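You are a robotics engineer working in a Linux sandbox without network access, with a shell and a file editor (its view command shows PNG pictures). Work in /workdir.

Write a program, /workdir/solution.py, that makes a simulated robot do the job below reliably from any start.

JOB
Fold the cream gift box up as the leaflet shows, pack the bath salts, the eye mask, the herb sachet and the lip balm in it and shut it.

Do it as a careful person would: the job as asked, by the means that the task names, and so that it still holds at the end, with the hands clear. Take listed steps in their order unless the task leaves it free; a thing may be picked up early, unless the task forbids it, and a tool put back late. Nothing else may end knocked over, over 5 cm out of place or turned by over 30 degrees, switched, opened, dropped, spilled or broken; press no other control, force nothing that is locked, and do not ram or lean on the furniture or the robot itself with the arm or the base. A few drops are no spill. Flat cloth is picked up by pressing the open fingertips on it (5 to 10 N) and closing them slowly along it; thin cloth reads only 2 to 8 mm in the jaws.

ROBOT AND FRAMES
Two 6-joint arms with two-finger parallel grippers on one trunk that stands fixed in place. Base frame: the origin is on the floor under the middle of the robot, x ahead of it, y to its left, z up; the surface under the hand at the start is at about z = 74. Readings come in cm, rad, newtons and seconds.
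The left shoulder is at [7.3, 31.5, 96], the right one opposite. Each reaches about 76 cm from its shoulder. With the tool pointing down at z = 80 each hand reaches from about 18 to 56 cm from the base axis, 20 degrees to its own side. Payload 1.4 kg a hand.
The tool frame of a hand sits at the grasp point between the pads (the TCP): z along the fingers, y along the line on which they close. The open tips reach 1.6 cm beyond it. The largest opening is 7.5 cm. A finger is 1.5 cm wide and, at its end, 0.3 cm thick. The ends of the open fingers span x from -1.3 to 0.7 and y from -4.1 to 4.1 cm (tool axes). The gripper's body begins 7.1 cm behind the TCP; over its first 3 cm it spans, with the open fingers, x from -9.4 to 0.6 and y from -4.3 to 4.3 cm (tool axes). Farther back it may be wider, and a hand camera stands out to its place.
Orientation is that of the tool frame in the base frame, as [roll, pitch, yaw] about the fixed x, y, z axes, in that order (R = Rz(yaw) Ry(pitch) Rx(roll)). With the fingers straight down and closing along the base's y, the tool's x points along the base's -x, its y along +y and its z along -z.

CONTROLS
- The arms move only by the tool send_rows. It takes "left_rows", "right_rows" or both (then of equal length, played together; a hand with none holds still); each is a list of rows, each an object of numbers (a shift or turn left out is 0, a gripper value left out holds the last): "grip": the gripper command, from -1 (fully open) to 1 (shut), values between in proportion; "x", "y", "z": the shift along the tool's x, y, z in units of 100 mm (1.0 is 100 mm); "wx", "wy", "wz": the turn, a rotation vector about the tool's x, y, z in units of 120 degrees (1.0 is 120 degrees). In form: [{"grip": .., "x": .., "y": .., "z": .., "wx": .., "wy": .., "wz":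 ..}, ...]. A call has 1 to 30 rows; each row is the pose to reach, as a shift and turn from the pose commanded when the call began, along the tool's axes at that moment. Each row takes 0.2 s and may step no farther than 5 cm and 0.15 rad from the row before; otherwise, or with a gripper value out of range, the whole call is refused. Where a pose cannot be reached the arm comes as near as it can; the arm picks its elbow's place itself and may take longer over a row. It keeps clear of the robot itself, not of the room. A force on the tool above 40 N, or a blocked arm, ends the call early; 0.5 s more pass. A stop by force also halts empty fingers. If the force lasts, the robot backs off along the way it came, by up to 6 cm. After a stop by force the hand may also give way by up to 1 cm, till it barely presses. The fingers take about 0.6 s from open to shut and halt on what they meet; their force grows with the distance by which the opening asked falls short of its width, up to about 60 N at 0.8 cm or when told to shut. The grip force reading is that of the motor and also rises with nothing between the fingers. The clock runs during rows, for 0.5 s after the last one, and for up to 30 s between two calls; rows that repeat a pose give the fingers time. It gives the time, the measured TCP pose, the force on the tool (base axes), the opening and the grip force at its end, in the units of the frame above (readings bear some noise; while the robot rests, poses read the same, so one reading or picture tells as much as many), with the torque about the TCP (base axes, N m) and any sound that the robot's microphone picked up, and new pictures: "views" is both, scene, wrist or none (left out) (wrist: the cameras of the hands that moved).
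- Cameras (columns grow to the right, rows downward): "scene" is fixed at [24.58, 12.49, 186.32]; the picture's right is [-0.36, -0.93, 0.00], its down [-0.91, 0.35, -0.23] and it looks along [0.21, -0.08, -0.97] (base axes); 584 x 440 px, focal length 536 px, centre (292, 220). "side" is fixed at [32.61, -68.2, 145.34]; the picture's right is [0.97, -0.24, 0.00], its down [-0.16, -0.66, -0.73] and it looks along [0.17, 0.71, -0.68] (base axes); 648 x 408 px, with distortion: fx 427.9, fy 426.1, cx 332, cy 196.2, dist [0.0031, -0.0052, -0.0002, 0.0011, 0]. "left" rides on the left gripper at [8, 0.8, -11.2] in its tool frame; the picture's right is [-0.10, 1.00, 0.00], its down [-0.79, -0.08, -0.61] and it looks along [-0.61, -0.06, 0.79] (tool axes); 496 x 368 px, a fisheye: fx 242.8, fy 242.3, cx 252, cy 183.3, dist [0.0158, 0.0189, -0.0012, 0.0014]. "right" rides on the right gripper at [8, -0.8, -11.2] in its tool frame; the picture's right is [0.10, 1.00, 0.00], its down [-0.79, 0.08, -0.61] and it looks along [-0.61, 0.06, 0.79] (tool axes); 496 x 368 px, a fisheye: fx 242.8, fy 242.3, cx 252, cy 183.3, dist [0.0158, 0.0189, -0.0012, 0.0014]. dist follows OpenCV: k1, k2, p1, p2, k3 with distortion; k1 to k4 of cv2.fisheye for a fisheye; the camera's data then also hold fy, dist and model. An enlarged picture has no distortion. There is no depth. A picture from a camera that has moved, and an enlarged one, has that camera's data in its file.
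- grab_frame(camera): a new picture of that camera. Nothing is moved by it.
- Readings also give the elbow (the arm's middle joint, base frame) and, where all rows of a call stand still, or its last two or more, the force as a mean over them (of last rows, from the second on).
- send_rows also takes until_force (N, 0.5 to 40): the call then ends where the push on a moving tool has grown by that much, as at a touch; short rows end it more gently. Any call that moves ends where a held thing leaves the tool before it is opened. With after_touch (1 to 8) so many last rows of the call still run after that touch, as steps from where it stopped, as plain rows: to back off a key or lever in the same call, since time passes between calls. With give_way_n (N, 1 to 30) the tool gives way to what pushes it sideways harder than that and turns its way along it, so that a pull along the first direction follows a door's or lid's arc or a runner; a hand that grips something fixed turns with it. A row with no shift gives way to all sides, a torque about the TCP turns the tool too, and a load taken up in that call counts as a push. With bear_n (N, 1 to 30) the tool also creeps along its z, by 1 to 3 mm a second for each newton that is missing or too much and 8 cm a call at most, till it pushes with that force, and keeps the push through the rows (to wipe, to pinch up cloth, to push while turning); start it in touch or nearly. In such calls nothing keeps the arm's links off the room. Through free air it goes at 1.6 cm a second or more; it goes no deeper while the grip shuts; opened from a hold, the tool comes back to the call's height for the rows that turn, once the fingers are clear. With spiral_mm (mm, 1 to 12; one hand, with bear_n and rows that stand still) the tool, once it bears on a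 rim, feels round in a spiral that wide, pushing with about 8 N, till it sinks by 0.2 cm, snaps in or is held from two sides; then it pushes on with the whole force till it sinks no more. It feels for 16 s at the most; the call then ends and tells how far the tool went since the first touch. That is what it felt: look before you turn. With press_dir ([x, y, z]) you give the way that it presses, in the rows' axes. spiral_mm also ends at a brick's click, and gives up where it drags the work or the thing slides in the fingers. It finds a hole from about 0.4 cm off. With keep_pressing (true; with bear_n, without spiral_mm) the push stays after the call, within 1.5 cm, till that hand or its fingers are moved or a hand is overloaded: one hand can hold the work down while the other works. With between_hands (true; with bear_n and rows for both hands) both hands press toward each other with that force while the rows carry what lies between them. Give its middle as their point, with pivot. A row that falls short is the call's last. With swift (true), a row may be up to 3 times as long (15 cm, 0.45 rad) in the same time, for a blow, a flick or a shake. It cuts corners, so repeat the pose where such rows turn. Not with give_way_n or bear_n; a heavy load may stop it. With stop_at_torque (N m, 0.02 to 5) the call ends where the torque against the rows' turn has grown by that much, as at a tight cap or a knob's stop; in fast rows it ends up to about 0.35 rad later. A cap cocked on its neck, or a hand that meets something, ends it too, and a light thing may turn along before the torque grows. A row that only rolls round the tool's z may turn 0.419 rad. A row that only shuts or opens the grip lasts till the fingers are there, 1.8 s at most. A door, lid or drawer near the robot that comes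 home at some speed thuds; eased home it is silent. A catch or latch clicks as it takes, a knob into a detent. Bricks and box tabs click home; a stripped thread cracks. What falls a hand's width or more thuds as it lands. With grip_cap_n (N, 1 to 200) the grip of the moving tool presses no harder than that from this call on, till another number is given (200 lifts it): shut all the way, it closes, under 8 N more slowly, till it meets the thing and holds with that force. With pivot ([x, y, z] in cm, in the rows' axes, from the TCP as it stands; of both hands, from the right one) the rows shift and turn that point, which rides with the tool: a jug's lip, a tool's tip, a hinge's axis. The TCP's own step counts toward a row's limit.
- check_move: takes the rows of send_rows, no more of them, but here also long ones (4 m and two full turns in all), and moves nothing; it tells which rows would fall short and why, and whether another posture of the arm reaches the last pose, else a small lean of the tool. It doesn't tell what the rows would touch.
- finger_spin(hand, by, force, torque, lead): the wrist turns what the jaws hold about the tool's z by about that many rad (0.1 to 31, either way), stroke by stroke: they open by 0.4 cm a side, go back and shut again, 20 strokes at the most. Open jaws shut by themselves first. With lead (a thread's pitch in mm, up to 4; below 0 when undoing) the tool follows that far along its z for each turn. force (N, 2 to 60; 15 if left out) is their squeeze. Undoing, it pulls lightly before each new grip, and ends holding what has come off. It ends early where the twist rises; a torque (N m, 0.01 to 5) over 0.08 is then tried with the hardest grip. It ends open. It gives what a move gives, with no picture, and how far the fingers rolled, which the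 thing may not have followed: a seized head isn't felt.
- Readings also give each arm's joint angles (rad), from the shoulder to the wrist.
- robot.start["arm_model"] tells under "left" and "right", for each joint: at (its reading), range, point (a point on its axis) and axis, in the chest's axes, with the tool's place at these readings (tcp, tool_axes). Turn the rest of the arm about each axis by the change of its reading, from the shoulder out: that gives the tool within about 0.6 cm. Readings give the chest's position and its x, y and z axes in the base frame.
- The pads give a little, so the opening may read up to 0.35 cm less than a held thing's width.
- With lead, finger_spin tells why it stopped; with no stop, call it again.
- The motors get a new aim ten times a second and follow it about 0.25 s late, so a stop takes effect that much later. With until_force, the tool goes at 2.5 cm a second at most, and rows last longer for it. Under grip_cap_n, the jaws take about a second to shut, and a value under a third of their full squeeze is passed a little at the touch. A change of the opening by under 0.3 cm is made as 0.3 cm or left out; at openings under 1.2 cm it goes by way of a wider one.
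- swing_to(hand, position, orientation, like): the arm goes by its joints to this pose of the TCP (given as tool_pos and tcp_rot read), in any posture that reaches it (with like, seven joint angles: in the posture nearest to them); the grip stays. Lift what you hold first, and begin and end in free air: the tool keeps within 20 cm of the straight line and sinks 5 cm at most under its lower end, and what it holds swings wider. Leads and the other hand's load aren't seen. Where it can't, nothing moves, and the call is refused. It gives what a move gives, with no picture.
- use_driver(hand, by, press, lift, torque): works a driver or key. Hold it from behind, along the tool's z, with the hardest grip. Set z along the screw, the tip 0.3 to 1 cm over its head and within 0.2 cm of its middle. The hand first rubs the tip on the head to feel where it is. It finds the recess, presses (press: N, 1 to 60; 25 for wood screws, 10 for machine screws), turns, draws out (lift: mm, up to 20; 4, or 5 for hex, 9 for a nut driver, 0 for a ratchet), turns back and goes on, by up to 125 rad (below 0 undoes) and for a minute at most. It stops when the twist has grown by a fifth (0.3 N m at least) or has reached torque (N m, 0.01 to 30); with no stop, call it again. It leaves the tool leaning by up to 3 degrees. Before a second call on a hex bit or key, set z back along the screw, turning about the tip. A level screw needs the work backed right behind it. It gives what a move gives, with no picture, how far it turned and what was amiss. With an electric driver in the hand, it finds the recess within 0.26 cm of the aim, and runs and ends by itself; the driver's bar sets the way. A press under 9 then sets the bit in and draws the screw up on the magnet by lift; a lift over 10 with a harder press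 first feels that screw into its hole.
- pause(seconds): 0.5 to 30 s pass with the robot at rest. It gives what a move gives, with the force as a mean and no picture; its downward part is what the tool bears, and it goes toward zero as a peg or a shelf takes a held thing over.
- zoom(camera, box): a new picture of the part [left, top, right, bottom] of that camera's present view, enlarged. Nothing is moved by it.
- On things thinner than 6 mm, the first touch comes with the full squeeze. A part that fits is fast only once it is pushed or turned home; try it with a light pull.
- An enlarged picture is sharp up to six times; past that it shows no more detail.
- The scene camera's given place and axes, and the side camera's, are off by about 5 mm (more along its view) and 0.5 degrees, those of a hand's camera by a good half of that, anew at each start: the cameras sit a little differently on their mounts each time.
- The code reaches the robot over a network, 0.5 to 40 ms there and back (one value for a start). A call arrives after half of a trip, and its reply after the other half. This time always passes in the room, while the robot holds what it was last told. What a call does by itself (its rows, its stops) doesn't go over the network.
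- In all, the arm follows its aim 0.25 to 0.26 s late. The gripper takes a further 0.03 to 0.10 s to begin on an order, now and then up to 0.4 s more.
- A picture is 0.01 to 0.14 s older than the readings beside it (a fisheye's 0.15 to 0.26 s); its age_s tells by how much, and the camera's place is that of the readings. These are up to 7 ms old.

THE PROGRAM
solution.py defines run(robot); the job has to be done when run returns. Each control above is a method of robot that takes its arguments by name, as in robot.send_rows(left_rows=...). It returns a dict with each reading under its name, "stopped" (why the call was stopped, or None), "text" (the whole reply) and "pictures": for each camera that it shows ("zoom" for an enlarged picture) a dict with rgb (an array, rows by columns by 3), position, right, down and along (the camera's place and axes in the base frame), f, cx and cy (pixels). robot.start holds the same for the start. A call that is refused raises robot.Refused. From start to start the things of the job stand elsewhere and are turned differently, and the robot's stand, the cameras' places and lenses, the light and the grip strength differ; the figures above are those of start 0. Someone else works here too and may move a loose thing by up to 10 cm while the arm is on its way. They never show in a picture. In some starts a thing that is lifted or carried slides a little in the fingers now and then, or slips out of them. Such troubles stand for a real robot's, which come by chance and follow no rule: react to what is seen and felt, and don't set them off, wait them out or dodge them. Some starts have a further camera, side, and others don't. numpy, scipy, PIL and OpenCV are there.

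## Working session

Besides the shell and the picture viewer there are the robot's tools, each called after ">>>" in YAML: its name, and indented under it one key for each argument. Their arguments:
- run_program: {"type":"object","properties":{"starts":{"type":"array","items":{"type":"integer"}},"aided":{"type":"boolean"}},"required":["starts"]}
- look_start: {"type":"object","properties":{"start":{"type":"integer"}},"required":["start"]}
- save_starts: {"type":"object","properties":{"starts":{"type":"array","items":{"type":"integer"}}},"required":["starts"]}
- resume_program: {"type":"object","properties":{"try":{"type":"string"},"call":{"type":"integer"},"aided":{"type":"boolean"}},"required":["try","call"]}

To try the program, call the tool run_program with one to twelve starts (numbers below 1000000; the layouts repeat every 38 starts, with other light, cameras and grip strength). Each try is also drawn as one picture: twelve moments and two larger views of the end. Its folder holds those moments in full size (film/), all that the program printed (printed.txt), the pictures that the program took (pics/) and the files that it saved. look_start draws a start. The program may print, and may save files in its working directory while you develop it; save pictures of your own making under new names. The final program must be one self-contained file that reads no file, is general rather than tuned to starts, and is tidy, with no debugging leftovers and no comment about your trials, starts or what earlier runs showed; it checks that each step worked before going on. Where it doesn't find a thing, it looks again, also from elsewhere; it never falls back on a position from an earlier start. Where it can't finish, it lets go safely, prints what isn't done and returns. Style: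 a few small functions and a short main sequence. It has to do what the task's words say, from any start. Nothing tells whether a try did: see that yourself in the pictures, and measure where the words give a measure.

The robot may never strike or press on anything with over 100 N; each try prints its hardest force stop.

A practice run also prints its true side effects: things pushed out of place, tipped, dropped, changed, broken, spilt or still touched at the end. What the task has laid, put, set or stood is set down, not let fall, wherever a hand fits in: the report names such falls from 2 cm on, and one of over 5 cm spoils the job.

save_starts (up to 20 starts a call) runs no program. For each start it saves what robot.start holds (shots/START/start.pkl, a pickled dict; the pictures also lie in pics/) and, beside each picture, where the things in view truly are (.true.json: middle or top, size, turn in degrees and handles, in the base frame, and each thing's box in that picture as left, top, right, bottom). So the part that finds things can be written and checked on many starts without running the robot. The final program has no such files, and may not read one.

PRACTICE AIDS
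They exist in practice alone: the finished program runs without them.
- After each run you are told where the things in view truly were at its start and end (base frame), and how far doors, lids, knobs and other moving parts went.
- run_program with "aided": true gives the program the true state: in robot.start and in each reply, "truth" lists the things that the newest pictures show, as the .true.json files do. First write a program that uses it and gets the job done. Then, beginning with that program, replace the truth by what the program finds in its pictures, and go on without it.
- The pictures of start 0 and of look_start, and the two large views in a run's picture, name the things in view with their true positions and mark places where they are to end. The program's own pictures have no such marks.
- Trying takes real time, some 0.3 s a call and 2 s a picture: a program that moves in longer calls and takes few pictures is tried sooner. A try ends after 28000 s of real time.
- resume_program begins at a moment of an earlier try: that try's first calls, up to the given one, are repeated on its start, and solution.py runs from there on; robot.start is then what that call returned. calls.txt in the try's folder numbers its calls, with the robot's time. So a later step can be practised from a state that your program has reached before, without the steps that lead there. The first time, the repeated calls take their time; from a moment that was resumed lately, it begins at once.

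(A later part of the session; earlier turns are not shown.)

```bash
cd /workdir && cat src/fold.py
```

```text
# ---------------------------------------------------------------- folding by pushing

Flap = namedtuple("Flap", "shares out end spots force")
FLAPS = {   # how a bend is shared among its creases, the way out, its free end, places along that, the push against it (N)
    "side+": Flap({"side+": 1.0}, np.array([1, 0, 0]), 13.5, (-3, 0, 3), 11.0),
    "side-": Flap({"side-": 1.0}, np.array([-1, 0, 0]), 13.5, (-3, 0, 3), 11.0),
    "front": Flap({"front": 0.62, "top": 0.2, "inner": 0.18}, np.array([0, -1, 0]), 18.08, (0,), 5.0),
}
# Where the box is best placed for each part of the work: x, y and its turn.
FOR_WALLS, FOR_WINGS, FOR_LID = (37, -12, 175), (42, -9, 140), (38, -10, 165)
FOR_PACKING, FOR_SHUTTING = (35, -4, 160), (38, -10, 180)
OVERHANG_FROM = 27  # with the table's edge so far off, the near side can stick out over it
TAPER = 14.0        # degrees between a finger's back and the tool's axis
OVERBEND = 140      # a little past the most that a crease bends; only so it stays near a right angle
HEEL = np.array([-10.4, 0, -7.9])      # the corner of the gripper's body, from the fingertips
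ATTEMPTS = 9
SIDES = ("side+", "side-")
WALL_SPOTS = (0, -1, 3)     # where a side wall is held; nearer the front, a finger would unlatch the inner wall
LATCHED = {"front": 90, "top": 77, "inner": 102, "front ear+": 90, "front ear-": 90, "side+": 88.5, "side-": 88.5}
UNLATCHED = {"front": 52, "top": 40, "inner": 72}
CREEP = 4.0         # seconds for which a bend is held


def stages(*stops, by):
    """Evenly spaced rows of numbers through the stops; none changes by more than `by` at a time."""
    rows = [np.array(stops[0], float)]
    for a, b in zip(stops, stops[1:]):
        rows += list(np.linspace(a, b, int(np.abs(np.subtract(b, a)).max() / by) + 2)[1:])
    return rows


def crease_moment(angle, rest):
    """N cm that a crease takes at an angle, coming from the one at which it rests."""
    return 0.55 * np.clip(angle - rest, 0, 0.36 * angle + 6.4)


def flap_step(flap, option, now, angles, roll, depth, squeeze=0.0):
    """Shut fingers, rolled inward, with their back on a flap's free end and their tips `depth` past it."""
    spot, camera, pitch = option
    along, last = cross(flap.out, UP), list(flap.shares)[-1]
    panel = folded(angles)[last]
    axes = panel[:3, :3] @ np.column_stack([along, flap.out, UP])
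    R = turn(along, roll) @ turn(flap.out, pitch) @ frame(-UP, camera * along)
    down = turn(along, roll + TAPER) @ -UP
    past = down if down @ axes[:, 2] < 0 else -axes[:, 1]
    tip = carry(panel, flap.end * flap.out + spot * along) + depth * past + 0.2 * turn(along, roll) @ flap.out
    return Step(rigid(R, tip), 0.0, angles, axes, crease_moment(angles[last], now[last]) / 4.0, squeeze)


def bend(flap, angles):
    return sum(angles[name] for name in flap.shares)


def bent(flap, now, total):
    """A flap's angles when it is bent on from the present ones to that total."""
    return {name: now[name] + share * (total - bend(flap, now)) for name, share in flap.shares.items()}


def end_height(flap, angles):
    return carry(folded(angles)[list(flap.shares)[-1]], flap.end * flap.out)[2]


def prise_steps(flap, option, now):
    """A flap that lies flat rises by friction on its edge, so long as the finger's back overhangs it."""
    rows = stages((0, 0), (22, 15), (35, 18), by=3.3)
    return [flap_step(flap, option, now, bent(flap, now, a), roll, 0, flap.force) for a, roll in rows]


def side_steps(flap, option, now, depth):
    start = bend(flap, now)
    squeeze = np.interp(start, (15, 35), (8.0, 2.0))
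    rows = stages((start, -10, depth, squeeze), (max(45, start + 5), -10, depth, 0.75 * squeeze), by=7)[:-1]
    rows += stages(rows.pop(), (max(75, start + 8), 0, 1.3, 2.0), (90, 0, 1.6, 0.0), (OVERBEND, 0, 1.4, 0.0), by=12)
    steps = [flap_step(flap, option, now, bent(flap, now, a), *more) for a, *more in rows]
    return steps + [steps[-1]._replace(load=steps[-1].load + 2)]


def front_steps(flap, option, now, depth):
    rows = stages((now["front"], 1, -12, depth, 4.0), (max(48, now["front"] + 5), 6, -12, depth, 2.0), (84, 8, -15, 1.3, 0.0), by=10)
    return [flap_step(flap, option, now, dict(front=front, top=top, inner=top), *more) for front, top, *more in rows]


def roll_steps(flap, option, now, depth):
    """One of the open fingers leads the inner wall high over the ears and tucks it in; the other stands the front wall up and backs it."""
    start, steps = min(bend(flap, now), 150), []
    stops = ((start, now["front"], 2, 2.0, np.interp(start, (105, 150), (-15, -58)), 4.8),
             (150, min(72, now["front"] + max(134 - start, 0)), 3, 1.8, -58, 4.8), (153, 74, 3, 1.8, -57, 3.9),
             (162, 85, 3, 1.8, -47, 3.9), (174, 86, 4, 1.6, -35, 3.9), (197, 85, 8, 1.6, -15, 3.9), (236, 85, 30, 1.6, 0, 3.9))
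    for a, front, top, depth, roll, width in stages(*stops, by=12):
        step = flap_step(flap, option, now, dict(front=front, top=top, inner=a - front - top), roll, depth)
        step = step._replace(pose=shifted(step.pose, turn(cross(flap.out, UP), roll) @ flap.out * width / 2), width=width)
        if a > 178:
            steps.append(step._replace(axes=-np.eye(3), load=np.interp(a, (160, 200, 230), (2, 6, 8))))
        else:
            steps.append(step._replace(axes=turn([-1, 0, 0], front) @ np.diag([-1, -1, 1]), load=min((front - now["front"]) / 18, 3.0),
                                       squeeze=np.interp(a, (160, 175), (0.3, 1.8))))
    R, x = steps[-1].pose[:3, :3], steps[-1].pose[0, 3]
    return steps + [Step(rigid(R, [x, -7.45, z - (R @ HEEL)[2]]), 1.05, LATCHED) for z in (5.15, 10.0)]


def flap_options(flap):
    return [((pitch / 25) ** 2 + abs(spot) / 40, (spot, camera, pitch))
            for spot, camera, pitch in product(flap.spots, (1, -1), (0, -12, 12, -24, 24, -33, 33))]


def engage(work, arm, step):
    """Brings the fingertips to a flap's end, by way of the table if they belong on it. Returns how far off they read."""
    out = work.turned(unit(cross(UP, step.axes[:, 0])))
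    travel(work, arm, shifted(work.belief.box @ step.pose, 1.2 * out + 1.2 * UP), step.width)
    aim(work, arm)
    start, down = work.belief.box @ step.pose, np.zeros(3)
    if step.pose[2, 3] > 0.3 or work.on_table(step.pose[:3, 3]) < 0:
        arm.move(shifted(start, 1.0 * out), pace=0.5)
        arm.settle(0.2)
    else:
        down = -4 * UP
        arm.move(shifted(start, 0.9 * out - 0.2 * UP), pace=0.3, push=down / 2)
        start[2, 3] = arm.pose[2, 3]
    if step.squeeze > 5:
        arm.move(start, pace=0.25, push=-5 * out + down)
        arm.follow([arm.wanted] * 4, push=-step.squeeze * out + down)
    work.note(arm, step, arm.pose[:3, 3] - (work.belief.box @ step.pose)[:3, 3])
    return np.clip(arm.pose[:3, 3] - (work.belief.box @ step.pose)[:3, 3], -0.7, 0.7) * (step.squeeze > 5)


def prise(work, arm, steps):
    """Tells whether the flap came up; the gap that it then leaves is too small to be seen."""
    lifted = sweep(work, arm, steps[1:], engage(work, arm, steps[0]))
    if lifted:
        work.robot.pause(seconds=CREEP)
    arm.shift(2.0 * work.turned(unit(cross(UP, steps[0].axes[:, 0]))), pace=0.5)
    return lifted


def push_over(work, arm, steps, back):
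    """Pushes a flap along the steps, holds it there, and goes back with it till it has sprung back."""
    offset = engage(work, arm, steps[0])
    if sweep(work, arm, steps[1:], offset):
        work.robot.pause(seconds=CREEP)
        arm.move(*[shifted(work.belief.box @ step.pose, offset) for step in back], pace=1.2)
    arm.move(at_height(arm.goal, max(TABLE + 6.5, arm.goal[2, 3] + 2.5)), pace=1.5)


def raise_side(work, arm, steps):
    work.expected = dict.fromkeys(steps[0].angles, 81)
    back = [step for step in steps[::-1] if sum(step.angles.values()) > 60]
    push_over(work, arm, steps, back + [back[-1]._replace(pose=shifted(back[-1].pose, -back[-1].axes[:, 2]))])


def raise_front(work, arm, steps):
    work.expected = {"front": 45}
    push_over(work, arm, steps, [steps[-1]._replace(pose=shifted(steps[-1].pose, [0, -5, 0]))])


def latch(work, arm, pose):
    """The gripper's body presses on the wall's top while the jaws knead the inner wall. Tells whether both tabs clicked."""
    heel, clicks = wrench(-UP, work.turned(0.8 * pose[:3, :3] @ HEEL)), arm.clicks + 2
    arm.move(work.belief.box @ pose, pace=0.12, push=10 * heel, width=(arm.width, 1.05), hold=2)
    work.expected = dict(UNLATCHED)
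    for force, width in product((20, 20, 22, 23, 24, 25, 26, 27, 28, 29), (0.6, 1.6)):
        if arm.clicks < clicks and np.linalg.norm(arm.lack) < 2:
            aside = work.turned([0, 1, 0])
            arm.shift(-(arm.lack @ aside) * aside * (width > 1 and force < 23), push=force * heel, width=width, hold=4)
            work.note(arm, Step(pose, 0, LATCHED), arm.force)
    return arm.clicks >= clicks


def roll_over(work, arm, steps):
    work.expected = {"front": 48, "top": 0.7 * work.belief.angles["top"], "inner": 70}
    latched = sweep(work, arm, steps[1:-2], engage(work, arm, steps[0]), stuck=1.9) and latch(work, arm, steps[-2].pose)
    arm.follow([arm.wanted] * 4, width=max(3.0, arm.width))
    arm.move(work.belief.box @ steps[-1].pose, width=(arm.width, 6.8))
    if not latched:
        return inspect(work)
    work.expected = {}
    for name, angle in LATCHED.items():
        work.belief.assume(name, angle, 0.2)


def fold_flap(work, name, make_steps, perform, least, start=None, may_prise=False, ways=None, also=()):
    """Folds a flap up from the table, with the other hand pressing the floor down, till it stays bent by the least angle.
    start() opens a gap under it."""
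    flap, failed = FLAPS[name], []
    spots = [(cross([*spot, 0], flap.out)[2] ** 2 / 8 + (spot @ flap.out[:2] - 2) ** 2 / 60, spot) for spot in FLOOR]

    def gap(option):
        """The room under the flap's end; a fingertip can't stand on the table close to its edge."""
        height, behind = end_height(flap, work.belief.angles), work.on_table(flap.end * flap.out + option[0] * cross(flap.out, UP))
        return 1.3 if behind < -2.0 else min(height, 1.3) if behind > 2.0 or height > 0.8 else -1.0

    @lru_cache(None)
    def keys(option, room):
        now = work.belief.angles
        steps = make_steps(flap, option, now if room > 0.3 else bent(flap, now, 10), max(room, 0.8))
        first = steps[0] if room > 0.3 else prise_steps(flap, option, now)[0]
        lifted = [] if room > 0.3 else prise_steps(flap, option, now)[-1:]
        return steps[-1:] + steps[-3::-3] + [first, first._replace(pose=shifted(first.pose, 1.2 * (flap.out + UP)))] + lifted

    def plan():
        options = [(cost + failed.count(option), option) for cost, option in ways or flap_options(flap) if gap(option) > (-1 if may_prise else 0.3)]
        return share_out(work, options, lambda option: keys(option, gap(option)), (*flap.shares, *also), partial(choose_pin, spots))

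    for attempt in range(ATTEMPTS):
        if bend(flap, work.belief.angles) > least - attempt:
            return
        if start:
            start()
        keys.cache_clear()
        arm, option, pin = with_room(work, FOR_WALLS, plan)
        pin_down(work, arm.partner, pin)
        brace(work, 0.5 * flap.force * flap.out)
        if gap(option) > 0.3:
            perform(work, arm, make_steps(flap, option, work.belief.angles, gap(option)))
            look(work, arm)
        elif prise(work, arm, prise_steps(flap, option, work.belief.angles)):
            work.belief.assume(name, 9.0, 0.2)
            continue
        failed.append(option)
        if work.belief.angles[name] < 22:
            work.belief.assume(name, 0.0, 0.2)
    raise Trouble(f"the {name} doesn't stay up")


# ---------------------------------------------------------------- folding by gripping and turning

def grip_step(name, angles, middle, approach, camera, width=0.0):
    """Jaws on a panel's two faces: they come along `approach` and are centred on a point of the blank."""
    R = frame(approach, camera * cross(UP, approach))
    return Step(folded(angles)[name] @ rigid(R, np.array([*middle, CARD / 2]) + R @ [0.9, 0, 1.3]), width, angles)


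def wall_hold(name, angle, spot, slant, camera):
    s = PANELS[name][2][0]
    return grip_step(name, {name: angle}, (s * 11.8, spot), turn(UP, slant) @ [-s, 0, 0], camera)


def drawn_back(step):
    return step._replace(pose=step.pose @ rigid(np.eye(3), -3.8 * UP), width=max(step.width, 2.5))


def twist_steps(name, now, middle, approach, camera, early, *stops, lifts=(0, 0, 0)):
    """Open jaws come over a panel, turned `early` degrees ahead of it, shut, take it through the stops and leave it.
    lifts: the upward force (N) at each stop."""
    start = {key: now[key] for key in stops[-1]}
    over = grip_step(name, start, middle, approach, camera, 3.0 + early / 10)
    ahead = grip_step(name, {**start, name: start[name] + early}, middle, approach, camera)
    pad = rigid(np.eye(3), [-0.9, 0, -1.3])
    over = over._replace(pose=rigid(ahead.pose[:3, :3], (over.pose @ pad)[:3, 3]) @ inverse(pad))
    rows = stages(*[[lift, *(stop[key] for key in start)] for lift, stop in zip((0, *lifts), (ahead.angles, *stops))], by=7)
    steps = [grip_step(name, dict(zip(start, row)), middle, approach, camera)._replace(load=lift) for lift, *row in rows]
    return [drawn_back(over), over, *steps, drawn_back(steps[-1])]


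def rest_after(angle):
    return 0.64 * (angle - 12)


def peaks(steps, names):
    """The steps at which these creases are bent most."""
    return sorted({int(np.argmax([step.angles[name] for step in steps])) for name in names})


def twist(work, arm, names, steps):
    """Plays such steps, and waits where a crease is bent most."""
    travel(work, arm, work.belief.box @ steps[0].pose, steps[0].width)
    aim(work, arm)
    work.expected = steps[0].angles
    poses, reached = [work.belief.box @ step.pose for step in steps], 2
    arm.move(poses[0])
    arm.settle(0.2)
    arm.move(poses[1], pace=1.2)
    arm.move(poses[2], pace=0.5, width=(steps[1].width, 0), hold=3)
    work.note(arm, steps[2], np.zeros(3))
    for peak in peaks(steps, names):
        arm.move(*poses[reached + 1:peak + 1], pace=2.0, push=steps[peak].load * UP)
        work.robot.pause(seconds=CREEP)
        work.note(arm, steps[peak], np.zeros(3))
        reached = peak
    work.expected = {**steps[-1].angles, **{name: 0.9 * rest_after(max(step.angles[name] for step in steps)) for name in names}}
    if steps[0].base == "floor":
        arm.move(*poses[reached + 1:-1], pace=2.0)
    else:
        arm.move(*poses[reached + 1:-2], pace=2.0)
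        let_go(work)
        arm.move(poses[-2], pace=1.0)
    arm.grip(steps[-1].width, hold=1)
    arm.move(poses[-1], pace=1.5)


def fold_by_twist(work, names, options, make_steps, touching, spots, liked, least, sagging=()):
    """Bends creases till the first stays at the least angle. spots: where the other hand may press the card down."""
    @lru_cache(None)
    def keys(option):
        steps = make_steps(work.belief.angles, *option)
        return [steps[k] for k in (*peaks(steps, names), 0, 1, -1, *range(4, max(peaks(steps, names)) - 1, 3))]

    for attempt in range(5):
        if work.belief.angles[names[0]] > least - 2 * attempt:
            return
        keys.cache_clear()
        arm, option, pin = with_room(work, liked, lambda: share_out(work, options, keys, touching, spots and partial(choose_pin, spots)))
        pin_down(work, arm.partner, pin) if spots else stand_back(work, arm.partner)
        twist(work, arm, names, make_steps(work.belief.angles, *option))
        work.expected.update(sagging)
        look(work, arm, away=True)
    raise Trouble(f"the {names[0]} doesn't stay folded")


def fold_ear(work, name):
    side, (s, e) = PANELS[name][0], np.sign(PANELS[name][3][0])

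    def make_steps(now, camera, early, slant, end):
        return twist_steps(name, now, (s * 12.0, e * 11.1), turn(UP, slant) @ [-s, 0, 0], camera, early,
                           {side: 87, name: now[name] + early + 10}, {side: 87, name: end}, {side: 84, name: rest_after(end) + 4})

    options = [((early / 35) ** 2 + (slant / 20) ** 2 + (155 - end) / 10, (camera, early, slant, end)) for camera, early, slant, end
               in product((1, -1), (0, 15, 30, 42), (0, -10, 10, -20, 20), (155, 145, 115))
               if rest_after(end) > work.belief.angles[name] + 5]
    spots = [(0.0, spot) for spot in [*product((-4, 0, 4), (-4, 4)), (0, 0), *product((-4, 0, 4), (-15.5, 17, 23))]]
    fold_by_twist(work, [name], options, make_steps, (name, side), spots, FOR_WALLS, 79)


def crease_front(work):
    """Turns the inner wall over while the front wall leans out; a mere push would bend the front wall too far."""
    def make_steps(now, camera, spot, slant, front, end):
        return twist_steps("inner", now, (spot, -16.7), turn(UP, slant) @ [0, 1, 0], camera, 10,
                           {"front": front, "top": 10, "inner": end}, {"front": 42, "top": 2, "inner": rest_after(end)}, lifts=(-5, 0))

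    options = [((slant / 30) ** 2 + abs(spot) / 20 + (118 - end) / 12 + (35 - front) / 30, (camera, spot, slant, front, end))
               for camera, spot, slant, front, end in product((1, -1), (0, -2, 2), (0, -15, 15, -30, 30), (35, 22, 12), (118, 110, 100))]
    fold_by_twist(work, ["inner"], options, make_steps, ("inner", "top"), None, FOR_WALLS, 50)


def raise_back(work):
    """Lifts the lid by its far end, which starts its crease, and then pulls the back wall upright."""
    def make_steps(now, camera, early, spot, slant):
        return twist_steps("flap", now, (spot, 30.6), turn(UP, slant) @ [0, -1, 0], camera, early, {"back": 22, "lid": 66, "flap": 12},
                           {"back": 88, "lid": 10, "flap": 0}, {"back": 42, "lid": 24, "flap": 10}, lifts=(0, 8, 0))

    options = [(((early - 30) / 25) ** 2 + (slant / 30) ** 2 + abs(spot) / 20, (camera, early, spot, slant))
               for camera, early, spot, slant in product((1, -1), (0, 20, 30, 42), (0, -3, 3), (0, -15, 15, -30, 30))]
    spots = [((5 - spot[1]) / 8, spot) for spot in FLOOR]
    fold_by_twist(work, ["back", "lid"], options, make_steps, ("flap", "lid"), spots, FOR_LID, 30)


def fold_wing(work, name):
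    """A wing passes inside the side wall only if it stands square. The tuck flap gives way to the hand."""
    s = np.sign(PANELS[name][2][0])

    def make_steps(now, early, slant):
        held = {"back": now["back"], "lid": now["lid"]}
        return twist_steps(name, now, (s * 11.8, 25.1), turn(UP, -s * slant) @ [0, -1, 0], -s, early,
                           {**held, "flap": -30, name: 155}, {**held, "flap": 0, name: 92})

    options = [((early / 35) ** 2 + ((slant - 26) / 15) ** 2, (early, slant)) for early, slant in product((0, 15, 30, 42), (20, 27, 38))]
    fold_by_twist(work, [name], options, make_steps, (name, "lid", "flap"), ON_FLOOR, FOR_WINGS, 83)


def fold_tuck(work):
    """The flap is left with some spring; that is what holds the lid shut."""
    def make_steps(now, camera, early, spot, slant, back):
        return twist_steps("flap", now, (spot, 30.6), turn(UP, slant) @ [0, -1, 0], camera, early,
                           {"back": back, "lid": back - 18, "flap": 115}, {"back": back + 14, "lid": back, "flap": rest_after(115)})

    options = [((early / 35) ** 2 + (slant / 30) ** 2 + abs(spot) / 20 + (25 - back) / 5, (camera, early, spot, slant, back))
               for camera, early, spot, slant, back in product((1, -1), (0, 25), (0, -3, 3), (0, -15, 15, -30, 30), (25, 20, 15))]
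    fold_by_twist(work, ["flap"], options, make_steps, ("flap", "lid"), ON_FLOOR, FOR_LID, 48, {"back": 18, "lid": 27})


def tip_floor(work, name, walls):
    """Starts a wall's crease: one hand presses that wall down, the other lifts the floor by a side that is up."""
    at, out = (np.array([*v, 0.0]) for v in PANELS[name][1:3])

    def make_steps(now, wall, spot, slant, camera, end):
        hold = wall_hold(wall, now[wall], spot, slant, camera)
        steps = [hold._replace(pose=inverse(folded({name: a})[name]) @ hold.pose, angles={wall: now[wall], name: a}, base=name)
                 for a, in stages((0,), (end,), (rest_after(end),), by=5)]
        return [drawn_back(steps[0]._replace(width=3.5)), steps[0]._replace(width=3.5), *steps, steps[0], drawn_back(steps[0])]

    options = [(abs(spot) / 10 + (slant / 30) ** 2 + (42 - end) / 10, (wall, spot, slant, camera, end))
               for wall, spot, slant, camera, end in product(walls, WALL_SPOTS, (0, -15, 15, -30, 30), (1, -1), (42, 33))]
    spots = [(abs(along) / 10, (at + 2 * out + along * cross(UP, out))[:2]) for along in (-5, -2.5, 0, 2.5, 5)]
    fold_by_twist(work, [name], options, make_steps, (name, *walls), spots, FOR_WALLS, 9)


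# ---------------------------------------------------------------- the leaflet's steps

def fold_sides(work):
    far, near = SIDES if work.turned([1, 0, 0])[0] > 0 else SIDES[::-1]
    fold_flap(work, far, side_steps, raise_side, 74, may_prise=True)
    if work.edge > OVERHANG_FROM:
        with suppress(NoRoom):
            return fold_flap(work, near, side_steps, raise_side, 74)
    fold_flap(work, near, side_steps, raise_side, 74, partial(tip_floor, work, near, [far]))


def fold_ears(work):
    for name in ("back ear+", "back ear-", "front ear-", "front ear+"):
        fold_ear(work, name)


def fold_front(work):
    fold_flap(work, "front", front_steps, raise_front, 38, partial(tip_floor, work, "front", SIDES))


def roll_front(work):
    ways = [(cost + 0.5 * (camera > 0), (spot * camera, camera, -pitch * camera)) for (cost, pitch), spot, camera in product(((0, 25), (1, 20)), (5, 4, 6.3), (1, -1))]
    crease_front(work)
    fold_flap(work, "front", roll_steps, roll_over, 262, ways=ways, also=("front ear+", "front ear-"))


def fold_back(work):
    tip_floor(work, "back", SIDES)
    raise_back(work)


def fold_lid(work):
    fold_wing(work, "wing+")
    fold_wing(work, "wing-")
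    fold_tuck(work)


def check_front(work):
    """Rolls the front wall over again if its tabs have come out."""
    if bend(FLAPS["front"], work.belief.angles) < 245:
        work.expected = {"front": 70}
        inspect(work)
    if work.belief.angles["front"] < 75:
        work.expected = dict(UNLATCHED)
        inspect(work)
        roll_front(work)
```

```bash
cd /workdir && cat src/arm.py src/model.py src/dev.py src/m1.py src/m2.py; cat tools/mk.py tools/sh.py tools/dry.py
```

```text
# ---------------------------------------------------------------- moving the soft arms

STIFFNESS = np.array([80.0, 80.0, 80.0, 20.0, 10.0, 10.0]) * 100      # N cm for a radian
FLEX = 0.08                                                           # unread give, as a share of the read one
DRAG_UP = np.array([5.0, 13.0, 12.0, 10.0, 9.0, 7.0]) / 1000          # how far a moving joint trails its aim
DRAG_DOWN = np.array([5.0, 20.0, 12.0, 12.0, 9.0, 7.0]) / 1000
OPEN = 7.5
FULL_SQUEEZE = 200


class Trouble(Exception):
    pass


def in_short_steps(last, steps):
    """The same aims and openings, with more in between where a row would be too long."""
    short = []
    for aim, width in steps:
        far, angle = apart(last, aim)
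        n = int(max(far / 4.6, angle / 0.145)) + 1
        short, last = short + [(between(last, aim, k / n), width) for k in range(1, n + 1)], aim
    return short


class Arm:
    """Moves a hand through true poses, allowing for its joints' offsets, friction and softness."""

    def __init__(self, robot, hand, belief):
        self.robot, self.hand, self.belief, self.partner, self.clicks = robot, hand, belief, None, 0
        self.read(robot.start)
        self.rest(self.read_pose)

    def read(self, reply):
        R = Rotation.from_euler("xyz", reply[self.hand + "_tcp_rot"]).as_matrix()
        self.read_pose = rigid(R, reply[self.hand + "_tool_pos"] + TIP * R[:, 2])
        self.width, self.force = reply[self.hand + "_width"], np.array(reply[self.hand + "_force"])
        self.clicks += reply.get("heard", "").count("click")

    def rest(self, aim):
        """Starts afresh from where the hand is."""
        self.aim, self.lead, self.push = aim, np.zeros(6), np.zeros(6)
        self.wanted = self.q

    def relax(self):
        """After a call that ended early the robot's aim isn't known; this sets it to where the hand is."""
        self.rest(self.read_pose)
        R = self.aim[:3, :3]
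        with suppress(self.robot.Refused):
            self.read(self.robot.swing_to(hand=self.hand, position=(self.aim[:3, 3] - TIP * R[:, 2]).tolist(),
                                          orientation=Rotation.from_matrix(R).as_euler("xyz").tolist()))

    def resume(self, reply):
        """A stop of the other arm has taken this one's push off, too."""
        self.read(reply)
        aim, self.aim = self.aim, self.read_pose
        if np.any(self.push):
            self.play([(between(self.aim, aim, part), None) for part in (0.4, 0.7, 1.0)])
        else:
            self.rest(self.aim)

    @property
    def q(self):
        q = joints_for(self.hand, self.read_pose)
        return q - FLEX * (joints_for(self.hand, self.aim) - q - self.lead)

    def true_pose(self, q):
        return forward(self.hand, q + self.belief[self.hand])[0]

    @property
    def pose(self):
        return self.true_pose(self.q)

    @property
    def goal(self):
        return self.true_pose(self.wanted)

    @property
    def lack(self):
        return self.goal[:3, 3] - self.pose[:3, 3]

    def joints(self, pose):
        return joints_for(self.hand, pose) - self.belief[self.hand]

    def line(self, *poses, pace=2.5):
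        """Joint readings along straight lines through the poses, pace cm a row."""
        path, start = [], self.goal
        for pose in poses:
            far, angle = apart(start, pose)
            n = int(max(far / pace, angle / min(0.11, 0.07 * pace))) + 1
            path += [self.joints(between(start, pose, k / n)) for k in range(1, n + 1)]
            start = pose
        return path

    def script(self, path, push=(0, 0, 0), width=None, hold=0):
        """Aims and openings that play a path while the push on the fingertips (N) goes over to the one given."""
        if np.any((path < JOINT_LOW - 0.03) | (path > JOINT_HIGH + 0.03)):
            raise Trouble(f"the {self.hand} arm can't reach that far")
        aims, pushes = [], np.linspace(self.push, np.pad(push, (0, 6 - len(push))), len(path) + 1)[1:]
        for q, force in zip(path, pushes):
            self.lead = np.clip(self.lead + 6 * (q - self.wanted), np.minimum(self.lead, -DRAG_DOWN),
                                np.maximum(self.lead, DRAG_UP))
            self.wanted, self.push = q, force
            q = q + self.lead + force @ jacobian(self.hand, q) * (1 + FLEX) / STIFFNESS
            aims.append(forward(self.hand, np.clip(q, JOINT_LOW + 0.01, JOINT_HIGH - 0.01))[0])
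        widths = [None] * len(aims) if width is None else np.linspace(*np.resize(width, 2), len(aims) + 1)[1:]
        steps = list(zip(aims, widths))
        return steps + steps[-1:] * hold

    def row(self, aim, width):
        to_tcp = rigid(np.eye(3), -TIP * UP)
        step = inverse(self.aim @ to_tcp) @ aim @ to_tcp
        numbers = [*step[:3, 3] / 10, *np.degrees(rotvec(step[:3, :3])) / 120]
        row = dict(zip(("x", "y", "z", "wx", "wy", "wz"), map(float, numbers)))
        return row if width is None else {**row, "grip": float(1 - 2 * width / OPEN)}

    def play(self, steps, **options):
        """Sends such a script. Where card that slides between the jaws has ended a call, the rest is sent anew."""
        slips = 0
        while steps:
            steps = in_short_steps(self.aim, steps)
            part, steps = steps[:30], steps[30:]
            reply = self.robot.send_rows(**{self.hand + "_rows": [self.row(*step) for step in part]}, **options)
            self.read(reply)
            why = reply["stopped"] or next((why for key, why in reply.items() if "out of reach" in key), None)
            if reply["stopped"]:
                self.partner.resume(reply)
            if not why:
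                self.aim = part[-1][0]
            elif "left the tool" in why and slips < 5:
                done = re.search(r"row (\d+)", why)
                self.aim, steps, slips = self.read_pose, part[int(done[1]) - 1 if done else 0:] + steps, slips + 1
            else:
                missed = np.linalg.norm(self.goal[:3, 3] - self.true_pose(joints_for(self.hand, self.read_pose))[:3, 3])
                self.relax()
                if missed > 1.5:
                    raise Trouble(f"a move was stopped: {why}")
                return

    def follow(self, path, push=(0, 0, 0), width=None, hold=0, squeeze=FULL_SQUEEZE):
        self.play(self.script(path, push, width, hold), **({} if width is None else {"grip_cap_n": squeeze}))

    def move(self, *poses, pace=2.5, **options):
        self.follow(self.line(*poses, pace=pace), **options)

    def shift(self, by, **options):
        self.move(shifted(self.goal, by), **options)

    def settle(self, within=0.1):
        """In free air: takes up what the hand still lacks of its goal."""
        for _ in range(3):
            if np.linalg.norm(self.lack) < within:
                break
            goal, self.wanted = self.wanted, self.q
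            self.lead = np.clip(joints_for(self.hand, self.aim) - self.wanted, -2 * DRAG_DOWN, 2 * DRAG_UP)
            self.follow([goal])

    def grip(self, width, **options):
        self.follow([self.wanted], push=self.push, width=width, **options)

    def press(self, force):
        """Pushes with that force (N) from where the fingertips are."""
        self.wanted, force = self.q, np.pad(force, (0, 6 - len(force)))
        self.lead = np.clip(6 * (force @ jacobian(self.hand, self.wanted)) / STIFFNESS, -DRAG_DOWN, DRAG_UP) * 0.5
        self.follow([self.wanted] * (2 + int(np.linalg.norm(force) / 3)), push=force)


# ---------------------------------------------------------------- the box
# Box frame (cm): origin under the middle of the floor, x to its right side, y to the lid, z up.

TABLE = 74.0
CARD = 0.3


def mirrored(half):
    return half + [(-x, y) for x, y in reversed(half)]


def box_panels():
    """name: (parent, a point of the crease, the way out from the crease, outline in the flat blank)"""
    panels = {
        "floor": (None, (0, 0), (0, 0), mirrored([(8.65, -7.91), (8.65, 7.91)])),
        "front": ("floor", (0, -7.91), (0, -1), mirrored([(8.62, -7.91), (8.77, -8.4), (8.77, -12.81)])),
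        "top": ("front", (0, -12.81), (0, -1), mirrored([(8.33, -12.81), (8.33, -13.5)])),
        "inner": ("top", (0, -13.5), (0, -1), mirrored([(8.32, -13.5), (8.03, -18.08), (6.5, -18.08), (6.2, -18.38),
                                                       (3.22, -18.38), (2.95, -18.08)])),
        "back": ("floor", (0, 7.91), (0, 1), mirrored([(8.6, 7.91), (8.6, 12.81)])),
        "lid": ("back", (0, 12.81), (0, 1), mirrored([(8.22, 12.81), (8.22, 27.6)])),
        "flap": ("lid", (0, 27.6), (0, 1), mirrored([(7.68, 27.6), (6.5, 31.62)])),
    }
    for s, tag in ((1, "+"), (-1, "-")):
        for name, parent, at, out, outline in (
            ("side", "floor", (8.65, 0), (1, 0), [(8.65, -7.57), (13.5, -7.57), (13.5, 7.57), (8.65, 7.57)]),
            ("front ear", "side" + tag, (0, -7.57), (0, -1),
             [(8.95, -7.57), (8.95, -13.45), (12.28, -13.45), (13.3, -11.43), (13.3, -7.57)]),
            ("back ear", "side" + tag, (0, 7.57), (0, 1),
             [(8.95, 7.57), (13.28, 7.57), (13.28, 11.2), (12.26, 13.17), (8.95, 13.17)]),
            ("wing", "lid", (8.2, 0), (1, 0), [(8.2, 13.44), (8.95, 13.6), (9.75, 14.12), (10.6, 15.05), (11.4, 16.25),
                                               (12.22, 17.88), (12.22, 25.25), (8.2, 26.86)]),
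        ):
            panels[name + tag] = (parent, (s * at[0], at[1]), (s * out[0], out[1]), [(s * x, y) for x, y in outline])
    return panels


PANELS = box_panels()
SLOTS = [[(s * 2.9, -7.45), (s * 6.55, -7.45), (s * 6.55, -6.96), (s * 2.9, -6.96)] for s in (1, -1)]


BOARD = np.array([13.0, 30.0, 1.2])         # the gifts lie in a row along it
Gift = namedtuple("Gift", "size hue")
GIFTS = {"bath salts": Gift((6.6, 4.4, 2.0), 149), "eye mask": Gift((7.0, 4.2, 1.8), 192),
         "herb sachet": Gift((6.4, 4.4, 1.8), 256), "lip balm": Gift((6.2, 3.0, 2.0), 336)}


def folded(angles):
    """For each panel, the map from the flat blank to the box frame at these crease angles (degrees)."""
    maps = {"floor": np.eye(4)}
    for name, (parent, at, out, _) in PANELS.items():
        if parent:
            R = rotation(np.radians(angles.get(name, 0.0)) * np.array([out[1], -out[0], 0]))
            pivot = np.array([*at, CARD / 2])
            maps[name] = maps[parent] @ rigid(R, pivot - R @ pivot)
    return maps


import copy, pickle, base64, time, os
ONCE=False
np.set_printoptions(precision=2,suppress=True,linewidth=170)
SHORT={'right side':'side+','left side':'side-','right front ear':'front ear+','left front ear':'front ear-','right back ear':'back ear+','left back ear':'back ear-','front wall':'front','wall top':'top','inner wall':'inner','back wall':'back','lid':'lid','right lid wing':'wing+','left lid wing':'wing-','lid flap':'flap'}
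import builtins
def print(*a,**k):
    if STATE!='dry': builtins.print(*a,file=open('notes.txt','a'))
    if STATE=='dry' or not str(a[0]).startswith('  '): builtins.print(*a,**k)
class Spy:
    def __init__(s,robot): s.r=robot; s.start=robot.start; s.T={}; s.n=0; s.log=[]; s.Refused=robot.Refused; s.clock=0; s.note(robot.start)
    def note(s,r):
        s.now={t['name']:t for t in r.get('truth',[])}; s.T.update(s.now); s.clock=r.get('clock',s.clock); s.last=r
        if 'cream gift box lid' in s.now and 'cream gift box back wall' not in s.now and 'cream gift box back wall' in s.T:
            b=s.T['cream gift box']; p=turn(UP,-b['yaw'])@(np.array(s.now['cream gift box lid']['pivot'])-b['centre']); s.T['cream gift box back wall']=dict(s.T['cream gift box back wall'],now=np.degrees(np.arctan2(p[2]-.05,p[1]-7.91)))
        for k,v in r.items():
            if any(w in k for w in('sound','heard','micro','click','thud','out of reach')) or k=='stopped' and v: print('  !!',s.n,k,v)
        if re.search('click|thud|crack',r.get('text','')): print('  !! text',s.n,[l for l in r['text'].split('\n') if re.search('click|thud|crack',l)])
        s.log.append({'n':s.n,**{k:v for k,v in r.items() if k not in('pictures','text')}})
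    def __getattr__(s,name):
        def f(**kw):
            r=getattr(s.r,name)(**kw); s.n+=1; s.note(r); return r
        return f
    def angles(s,T=None): return {SHORT[n[15:]]:t['now'] for n,t in (T or s.now).items() if 'now' in t and n[15:] in SHORT}
def brief(d): return ' '.join(f"{k.replace(' ear','E').replace('front','f').replace('back','b').replace('side','s')}={v:.0f}" for k,v in d.items() if abs(v)>.5)
def true_edge(start):
    t=next(t for t in start['truth'] if t['name']=='cream gift box'); return EDGES[min(EDGES,key=lambda k:np.hypot(k[0]-t['centre'][0],k[1]-t['centre'][1]))]
class Dev(Work):
    verbose=True
    def __init__(s,robot):
        Work.__init__(s,Spy(robot)); s.views=[]; s.marks={}; s.t0=time.time()
        if STATE and STATE!='dry':
            d=pickle.loads(base64.b64decode(STATE)); s.belief.x,s.belief.P,s.robot.n,s.robot.T=d['x'],d['P'],d['n'],d['T']
            for a,v in zip(s.arms,d['arms']): a.__dict__.update(v)
            s.__dict__.update(d['more']); s.holder=next((a for a in s.arms if a.hand==d['holder']),None)
    def state(s):
        more={k:copy.copy(v) for k,v in s.__dict__.items() if k in('edge','gifts','board','packed','things','tints','expected')}; more['scene']={k:v for k,v in s.scene.items() if k!='rgb'}
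        return dict(holder=s.holder and s.holder.hand,x=s.belief.x.copy(),P=s.belief.P.copy(),n=s.robot.n,T=dict(s.robot.T),arms=[{k:v for k,v in a.__dict__.items() if k not in('robot','belief','partner')} for a in s.arms],more=more)
    def errors(s,names=()):
        t=s.robot.T.get('cream gift box')
        if not t: return brief(s.belief.angles)
        A=s.robot.angles(s.robot.T); B=s.belief.angles; e=s.belief['box'][:2]-t['centre'][:2]
        return f"off {e[0]:.1f} {e[1]:.1f} {(np.degrees(s.belief['box'][3])-t['yaw']+180)%360-180:.1f} "+' '.join(f"{brief({k:1})[:-2]}={B[k]:.0f}({A[k]:.0f})" for k in A if k in names or abs(A[k]-B[k])>4)
    def mark(s,name):
        s.marks[name]=s.state(); s.save()
        print(f'== {name} {s.robot.n} t={s.robot.clock:.0f}'); print('  ==',f'real {time.time()-s.t0:.0f} cpu {time.process_time():.0f}',s.belief['box'][[0,1,3]]*[1,1,57.3],s.errors(),'|',brief(s.robot.angles(s.robot.T)))
    def save(s): pickle.dump(dict(log=s.robot.log,marks=s.marks,views=s.views,joints=JOINTS),open('log.pkl','wb'))
    def local(s,a): return carry(inverse(s.belief.box),a.pose[:3,3])
    def note(s,arm,step,force):
        if s.verbose:
            A=s.robot.angles(s.robot.T); print('    ',s.robot.n,' '.join(f"{v:.0f}>{A.get(k,np.nan):.0f}" for k,v in step.angles.items()),*([f"| s {A.get('side+',np.nan):.0f} {A.get('side-',np.nan):.0f} e {A.get('front ear+',np.nan):.0f} {A.get('front ear-',np.nan):.0f} w {arm.width}"] if 'inner' in step.angles else []),s.local(arm),'lack',s.belief.box[:3,:3].T@arm.lack,'F',force.round(1))
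    def true_gift(s,name): t=s.robot.T.get(name,dict(centre=[0,0,0],yaw=0)); return np.array([*t['centre'],np.radians(t['yaw'])])
def after(name,report):
    f=globals()[name]
    def g(*a,**k): r=f(*a,**k); report(r,*a); return r
    globals()[name]=g
W=None; SHARES=[]
after('seen',lambda v,w,pic,arm=None:w.views.append(dict(w.state(),hand=arm and arm.hand,pic={k:v for k,v in pic.items() if k!='rgb'},jpg=None if STATE=='dry' else cv2.imencode('.jpg',pic['rgb'],[cv2.IMWRITE_JPEG_QUALITY,93,cv2.IMWRITE_JPEG_SAMPLING_FACTOR,cv2.IMWRITE_JPEG_SAMPLING_FACTOR_444])[1])))
after('fit_box',lambda r,v:SHARES.append(round(float(r),2)))
_locate=locate
def locate(w,views):
    arm=views[-1].arm; was=arm and w.local(arm); SHARES.clear(); r=_locate(w,views); print('  locate',w.robot.n,SHARES,f'moved {r:.1f}',*([arm.hand,w.local(arm)-was] if arm else []),w.errors()); return r
_look=look
def look(w,arm=None,away=False): e=w.expected; _look(w,arm,away); print('  look',w.robot.n,'expected',brief(e),'|',w.errors(e))
after('find_gift',lambda r,v,name,g:W and print('  gift',W.robot.n,name,v.name,np.array(v.area),r if r is None else (r-W.true_gift(name)+[0,0,0,np.pi/2])%[1e9,1e9,1e9,np.pi]*[0,0,0,57.3]+[*(r-W.true_gift(name))[:3],-90]))
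after('find_in_hand',lambda r,v,name,held:W and print('  in hand',name,'seen',r[:3,3],r[:3,2],'planned',held[:3,3],held[:3,2],'true',(inverse(placed(W.true_gift(name)))@v.arm.pose)[:3,3],W.robot.T.get(name,{}).get('tilt')))
def true_box(w): t=w.robot.T.get('cream gift box',dict(centre=[0,0],yaw=0)); return placed([*t['centre'][:2],74,np.radians(t['yaw'])])
after('room_beside',lambda r,w,name:print('  room',name,f'{r:.1f}',carry(inverse(w.belief.box),w.gifts[name][:3]),'true',carry(inverse(true_box(w)),w.true_gift(name)[:3]),w.robot.T.get(name,{}).get('tilt')))


_share=share_out
def share_out(*a):
    t=time.time(); c,*p=_share(*a)
    if c<UNFIT: print(f'  plan {c:.1f} at',a[0].belief['box'][[0,1,3]]*[1,1,57.3],p[0].hand,p[1],'pin',*(['stay'] if p[2] is None else [p[2][:2,3],(-p[2][:3,2]).round(2),p[2][:3,0].round(1)]),f'{time.time()-t:.1f}s')
    return c,*p
_slide=slide
def slide(work,place):
    r=_slide(work,place); print('  slid',r,place*[1,1,1,57.3],work.belief['box']*[1,1,1,57.3]); return r
def steps_run(robot,todo):
    global W
    W=w=Dev(robot); names=[n for n,_ in todo]
    try:
        for name,f in todo[names.index(FROM)+1 if FROM else 0:]:
            (f(w) if ONCE else persist(w,f)); w.mark(name)
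            if name==UNTIL: break
    except Trouble as e: print('TROUBLE',e); w.mark('trouble')
    finally: w.save()


def explain(work,hand,q,width,others=()):
    B=arm_balls(hand,q,width); g=gaps_to_panels(B,work.panels({})); k=np.unravel_index(g.argmin(),g.shape)
    return f"margin {np.minimum(q-JOINT_LOW,JOINT_HIGH-q)} panel {list(PANELS)[k[0]]} ball {k[1]} {g.min():.1f} table {(B[:,2]-B[:,3]-TABLE).min():.1f} things {gap_between(B,work.things):.1f} trunk {gaps_to_ledge(B[:-LINKS],1,TRUNK_FRONT,TRUNK_TOP).min():.1f} other {[round(gap_between(B[:-4],o),1) for o in others]}"
_travel=travel
def travel(work,arm,pose,*a):
    try: _travel(work,arm,pose,*a)
    except Trouble as e:
        if 'clear way' in str(e):
            for T in(arm.goal,pose): print('   ',T[:3,3],explain(work,arm.hand,joints_for(arm.hand,T),arm.width,[bulk(arm.partner)]))
        raise

_play=Arm.play; JOINTS=[]
def play(a,steps,**o):
    before=joints_for(a.hand,a.read_pose); _play(a,steps,**o)
    JOINTS.append((a.robot.n,a.hand,before,joints_for(a.hand,a.read_pose),joints_for(a.hand,a.aim),a.wanted,a.lead,a.push,a.force))
Arm.play=play
EDGES={(47.1, -4.6): 29.6, (46.4, -1.6): 24.6, (36.0, -15.1): 23.8, (48.0, -33.9): 28.6, (52.8, -7.5): 32.8, (42.6, -17.1): 23.8, (40.0, -19.8): 23.4, (51.0, -16.0): 29.2, (29.3, -6.5): 18.3, (49.5, -14.8): 26.4, (42.8, -19.5): 28.9, (33.0, -10.9): 18.2, (45.4, -19.2): 29.4, (43.2, -8.8): 29.6, (35.9, -18.1): 19.8, (41.4, -5.6): 28.6, (45.7, -14.6): 34.0, (38.4, -18.6): 24.2, (46.5, -20.7): 34.0, (48.1, -12.8): 27.8, (42.8, -7.9): 26.8, (43.5, -28.6): 27.2, (43.4, -2.5): 27.8, (53.4, -23.9): 33.8, (53.6, -25.0): 38.4, (38.9, -16.5): 19.0, (51.0, -20.1): 33.6, (35.2, -18.2): 19.6, (47.2, -3.9): 28.8, (35.6, -18.7): 22.2, (47.5, -8.5): 24.8, (52.5, -17.9): 29.0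, (41.0, -9.7): 24.4, (45.6, -23.3): 29.0, (43.6, -20.2): 23.6, (42.0, -22.7): 23.8, (46.5, -4.2): 33.4, (34.3, -6.1): 19.6}
TODO=[('survey',survey),('ready',get_ready),('sides',fold_sides),('ears',fold_ears),('up',fold_front),('front',roll_front),('back',fold_back),('lid',fold_lid),('check',check_front),('pack',pack),('shut',shut)]
def run(robot): steps_run(robot,TODO)
TODO=[('pack',pack),('shut',shut)]
def run(robot):
    global ONCE
    ONCE=True; steps_run(robot,TODO)
"""mk.py main.py [until] [run from]"""
import sys,glob,pickle,base64,py_compile,os
mods=os.environ.get('MODS','kin model cam est see arm body plan watch fold place pack').split()
a=sys.argv[1:]+[None]*4
src=''.join(open(f'/workdir/src/{m}.py').read() for m in mods)+open('/workdir/src/dev.py').read()+'\n'+open('/workdir/src/'+a[0]).read()
state=None
if a[2]:
    r=a[2].split(':'); d=sorted(glob.glob('/workdir/runs/%03d_'%int(r[0])+('start'+r[1] if r[1:] else '*')))[0]; m=pickle.load(open(d+'/log.pkl','rb'))['marks'][a[3]]
    if len(m['x'])<60 and os.path.exists(d+'/states.pkl'):
        S=pickle.load(open(d+'/states.pkl','rb')); m['x'],m['P']=S[max(k for k in S if k<=m['n'])]
    state=base64.b64encode(pickle.dumps(m)); print(os.path.basename(d),'call',m['n'])
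open('/workdir/solution.py','w').write(src+f'\nUNTIL={a[1]!r}\nFROM={a[3]!r}\nSTATE={state!r}\n'); py_compile.compile('/workdir/solution.py',doraise=True)
"""sh.py RUN START [FROM TO] [thr]: both fingertips in the TRUE box frame (less the belief's offset at the last view) during shutting"""
exec(open('/workdir/tools/views.py').read())
w,V=opened(*sys.argv[1:3]); L=w.L; a=int(sys.argv[3]) if sys.argv[3:] else L['marks']['pack']['n']; b=int(sys.argv[4]) if sys.argv[4:] else a+110
thr=float(sys.argv[5]) if sys.argv[5:] else 8
J={j[0]:j for j in L['joints']}; T={}; last=None; push={}; aimq={}
for r in L['log']:
    w.robot.T=T; w.robot.log=[]; n=r['n']
    import io,contextlib
    with contextlib.redirect_stdout(io.StringIO()): w.robot.note(r)
    if n in J: push[J[n][1]]=J[n][7]; aimq[J[n][1]]=J[n]
    if not a<=n<=b or n not in J: continue
    v=next((v for v in V if v['n']>n),V[-1]); w.belief.x=v['x'].copy(); v0=[u for u in V if u['n']<=n][-1]
    t0=v0['T']['cream gift box']; B=true_box(w)@inverse(placed([*t0['centre'][:2],74,np.radians(t0['yaw'])]))@w.belief.box
    A=w.robot.angles(T); ang=np.array([A.get(k,0) for k in('back','lid','flap')]); s=''; vec=[*ang]
    for h in('right','left'):
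        _,_,_,q,qa,_,lead,p,f=aimq[h]; q=q-FLEX*(qa-q-lead); p3=carry(inverse(B),forward(h,q+w.belief[h])[0][:3,3]); F=(B[:3,:3].T@p[:3])
        s+=' | %s %.1f %.1f %.1f F %.0f %.0f'%(h[0],*p3,*F[1:]); vec+=[*(F[1:]*3)]
        if h=='right': s+=' d %.1f'%np.linalg.norm((p3-carry(folded(A)['back'],[0,12.81,.15]))[1:])
    if last is None or np.abs(vec-last).max()>thr: last=np.array(vec); builtins.print(n,'%.0f %.0f %.0f'%tuple(ang)+s,'box %.1f'%carry(inverse(w.belief.box),B[:3,3])[1])
import os,sys,json,pickle,glob
sys.path.insert(0,'/workdir/tools')
from fake import Fake
from mont import mont
for _f in os.environ.get('MODS','kin model cam est see arm body plan watch fold place pack').split()+['dev']:
    exec(compile(open(f'/workdir/src/{_f}.py').read(),f'/workdir/src/{_f}.py','exec'),globals())
STATE='dry'
Arm.q=property(lambda s: s.wanted if hasattr(s,'wanted') else joints_for(s.hand,s.read_pose))
```

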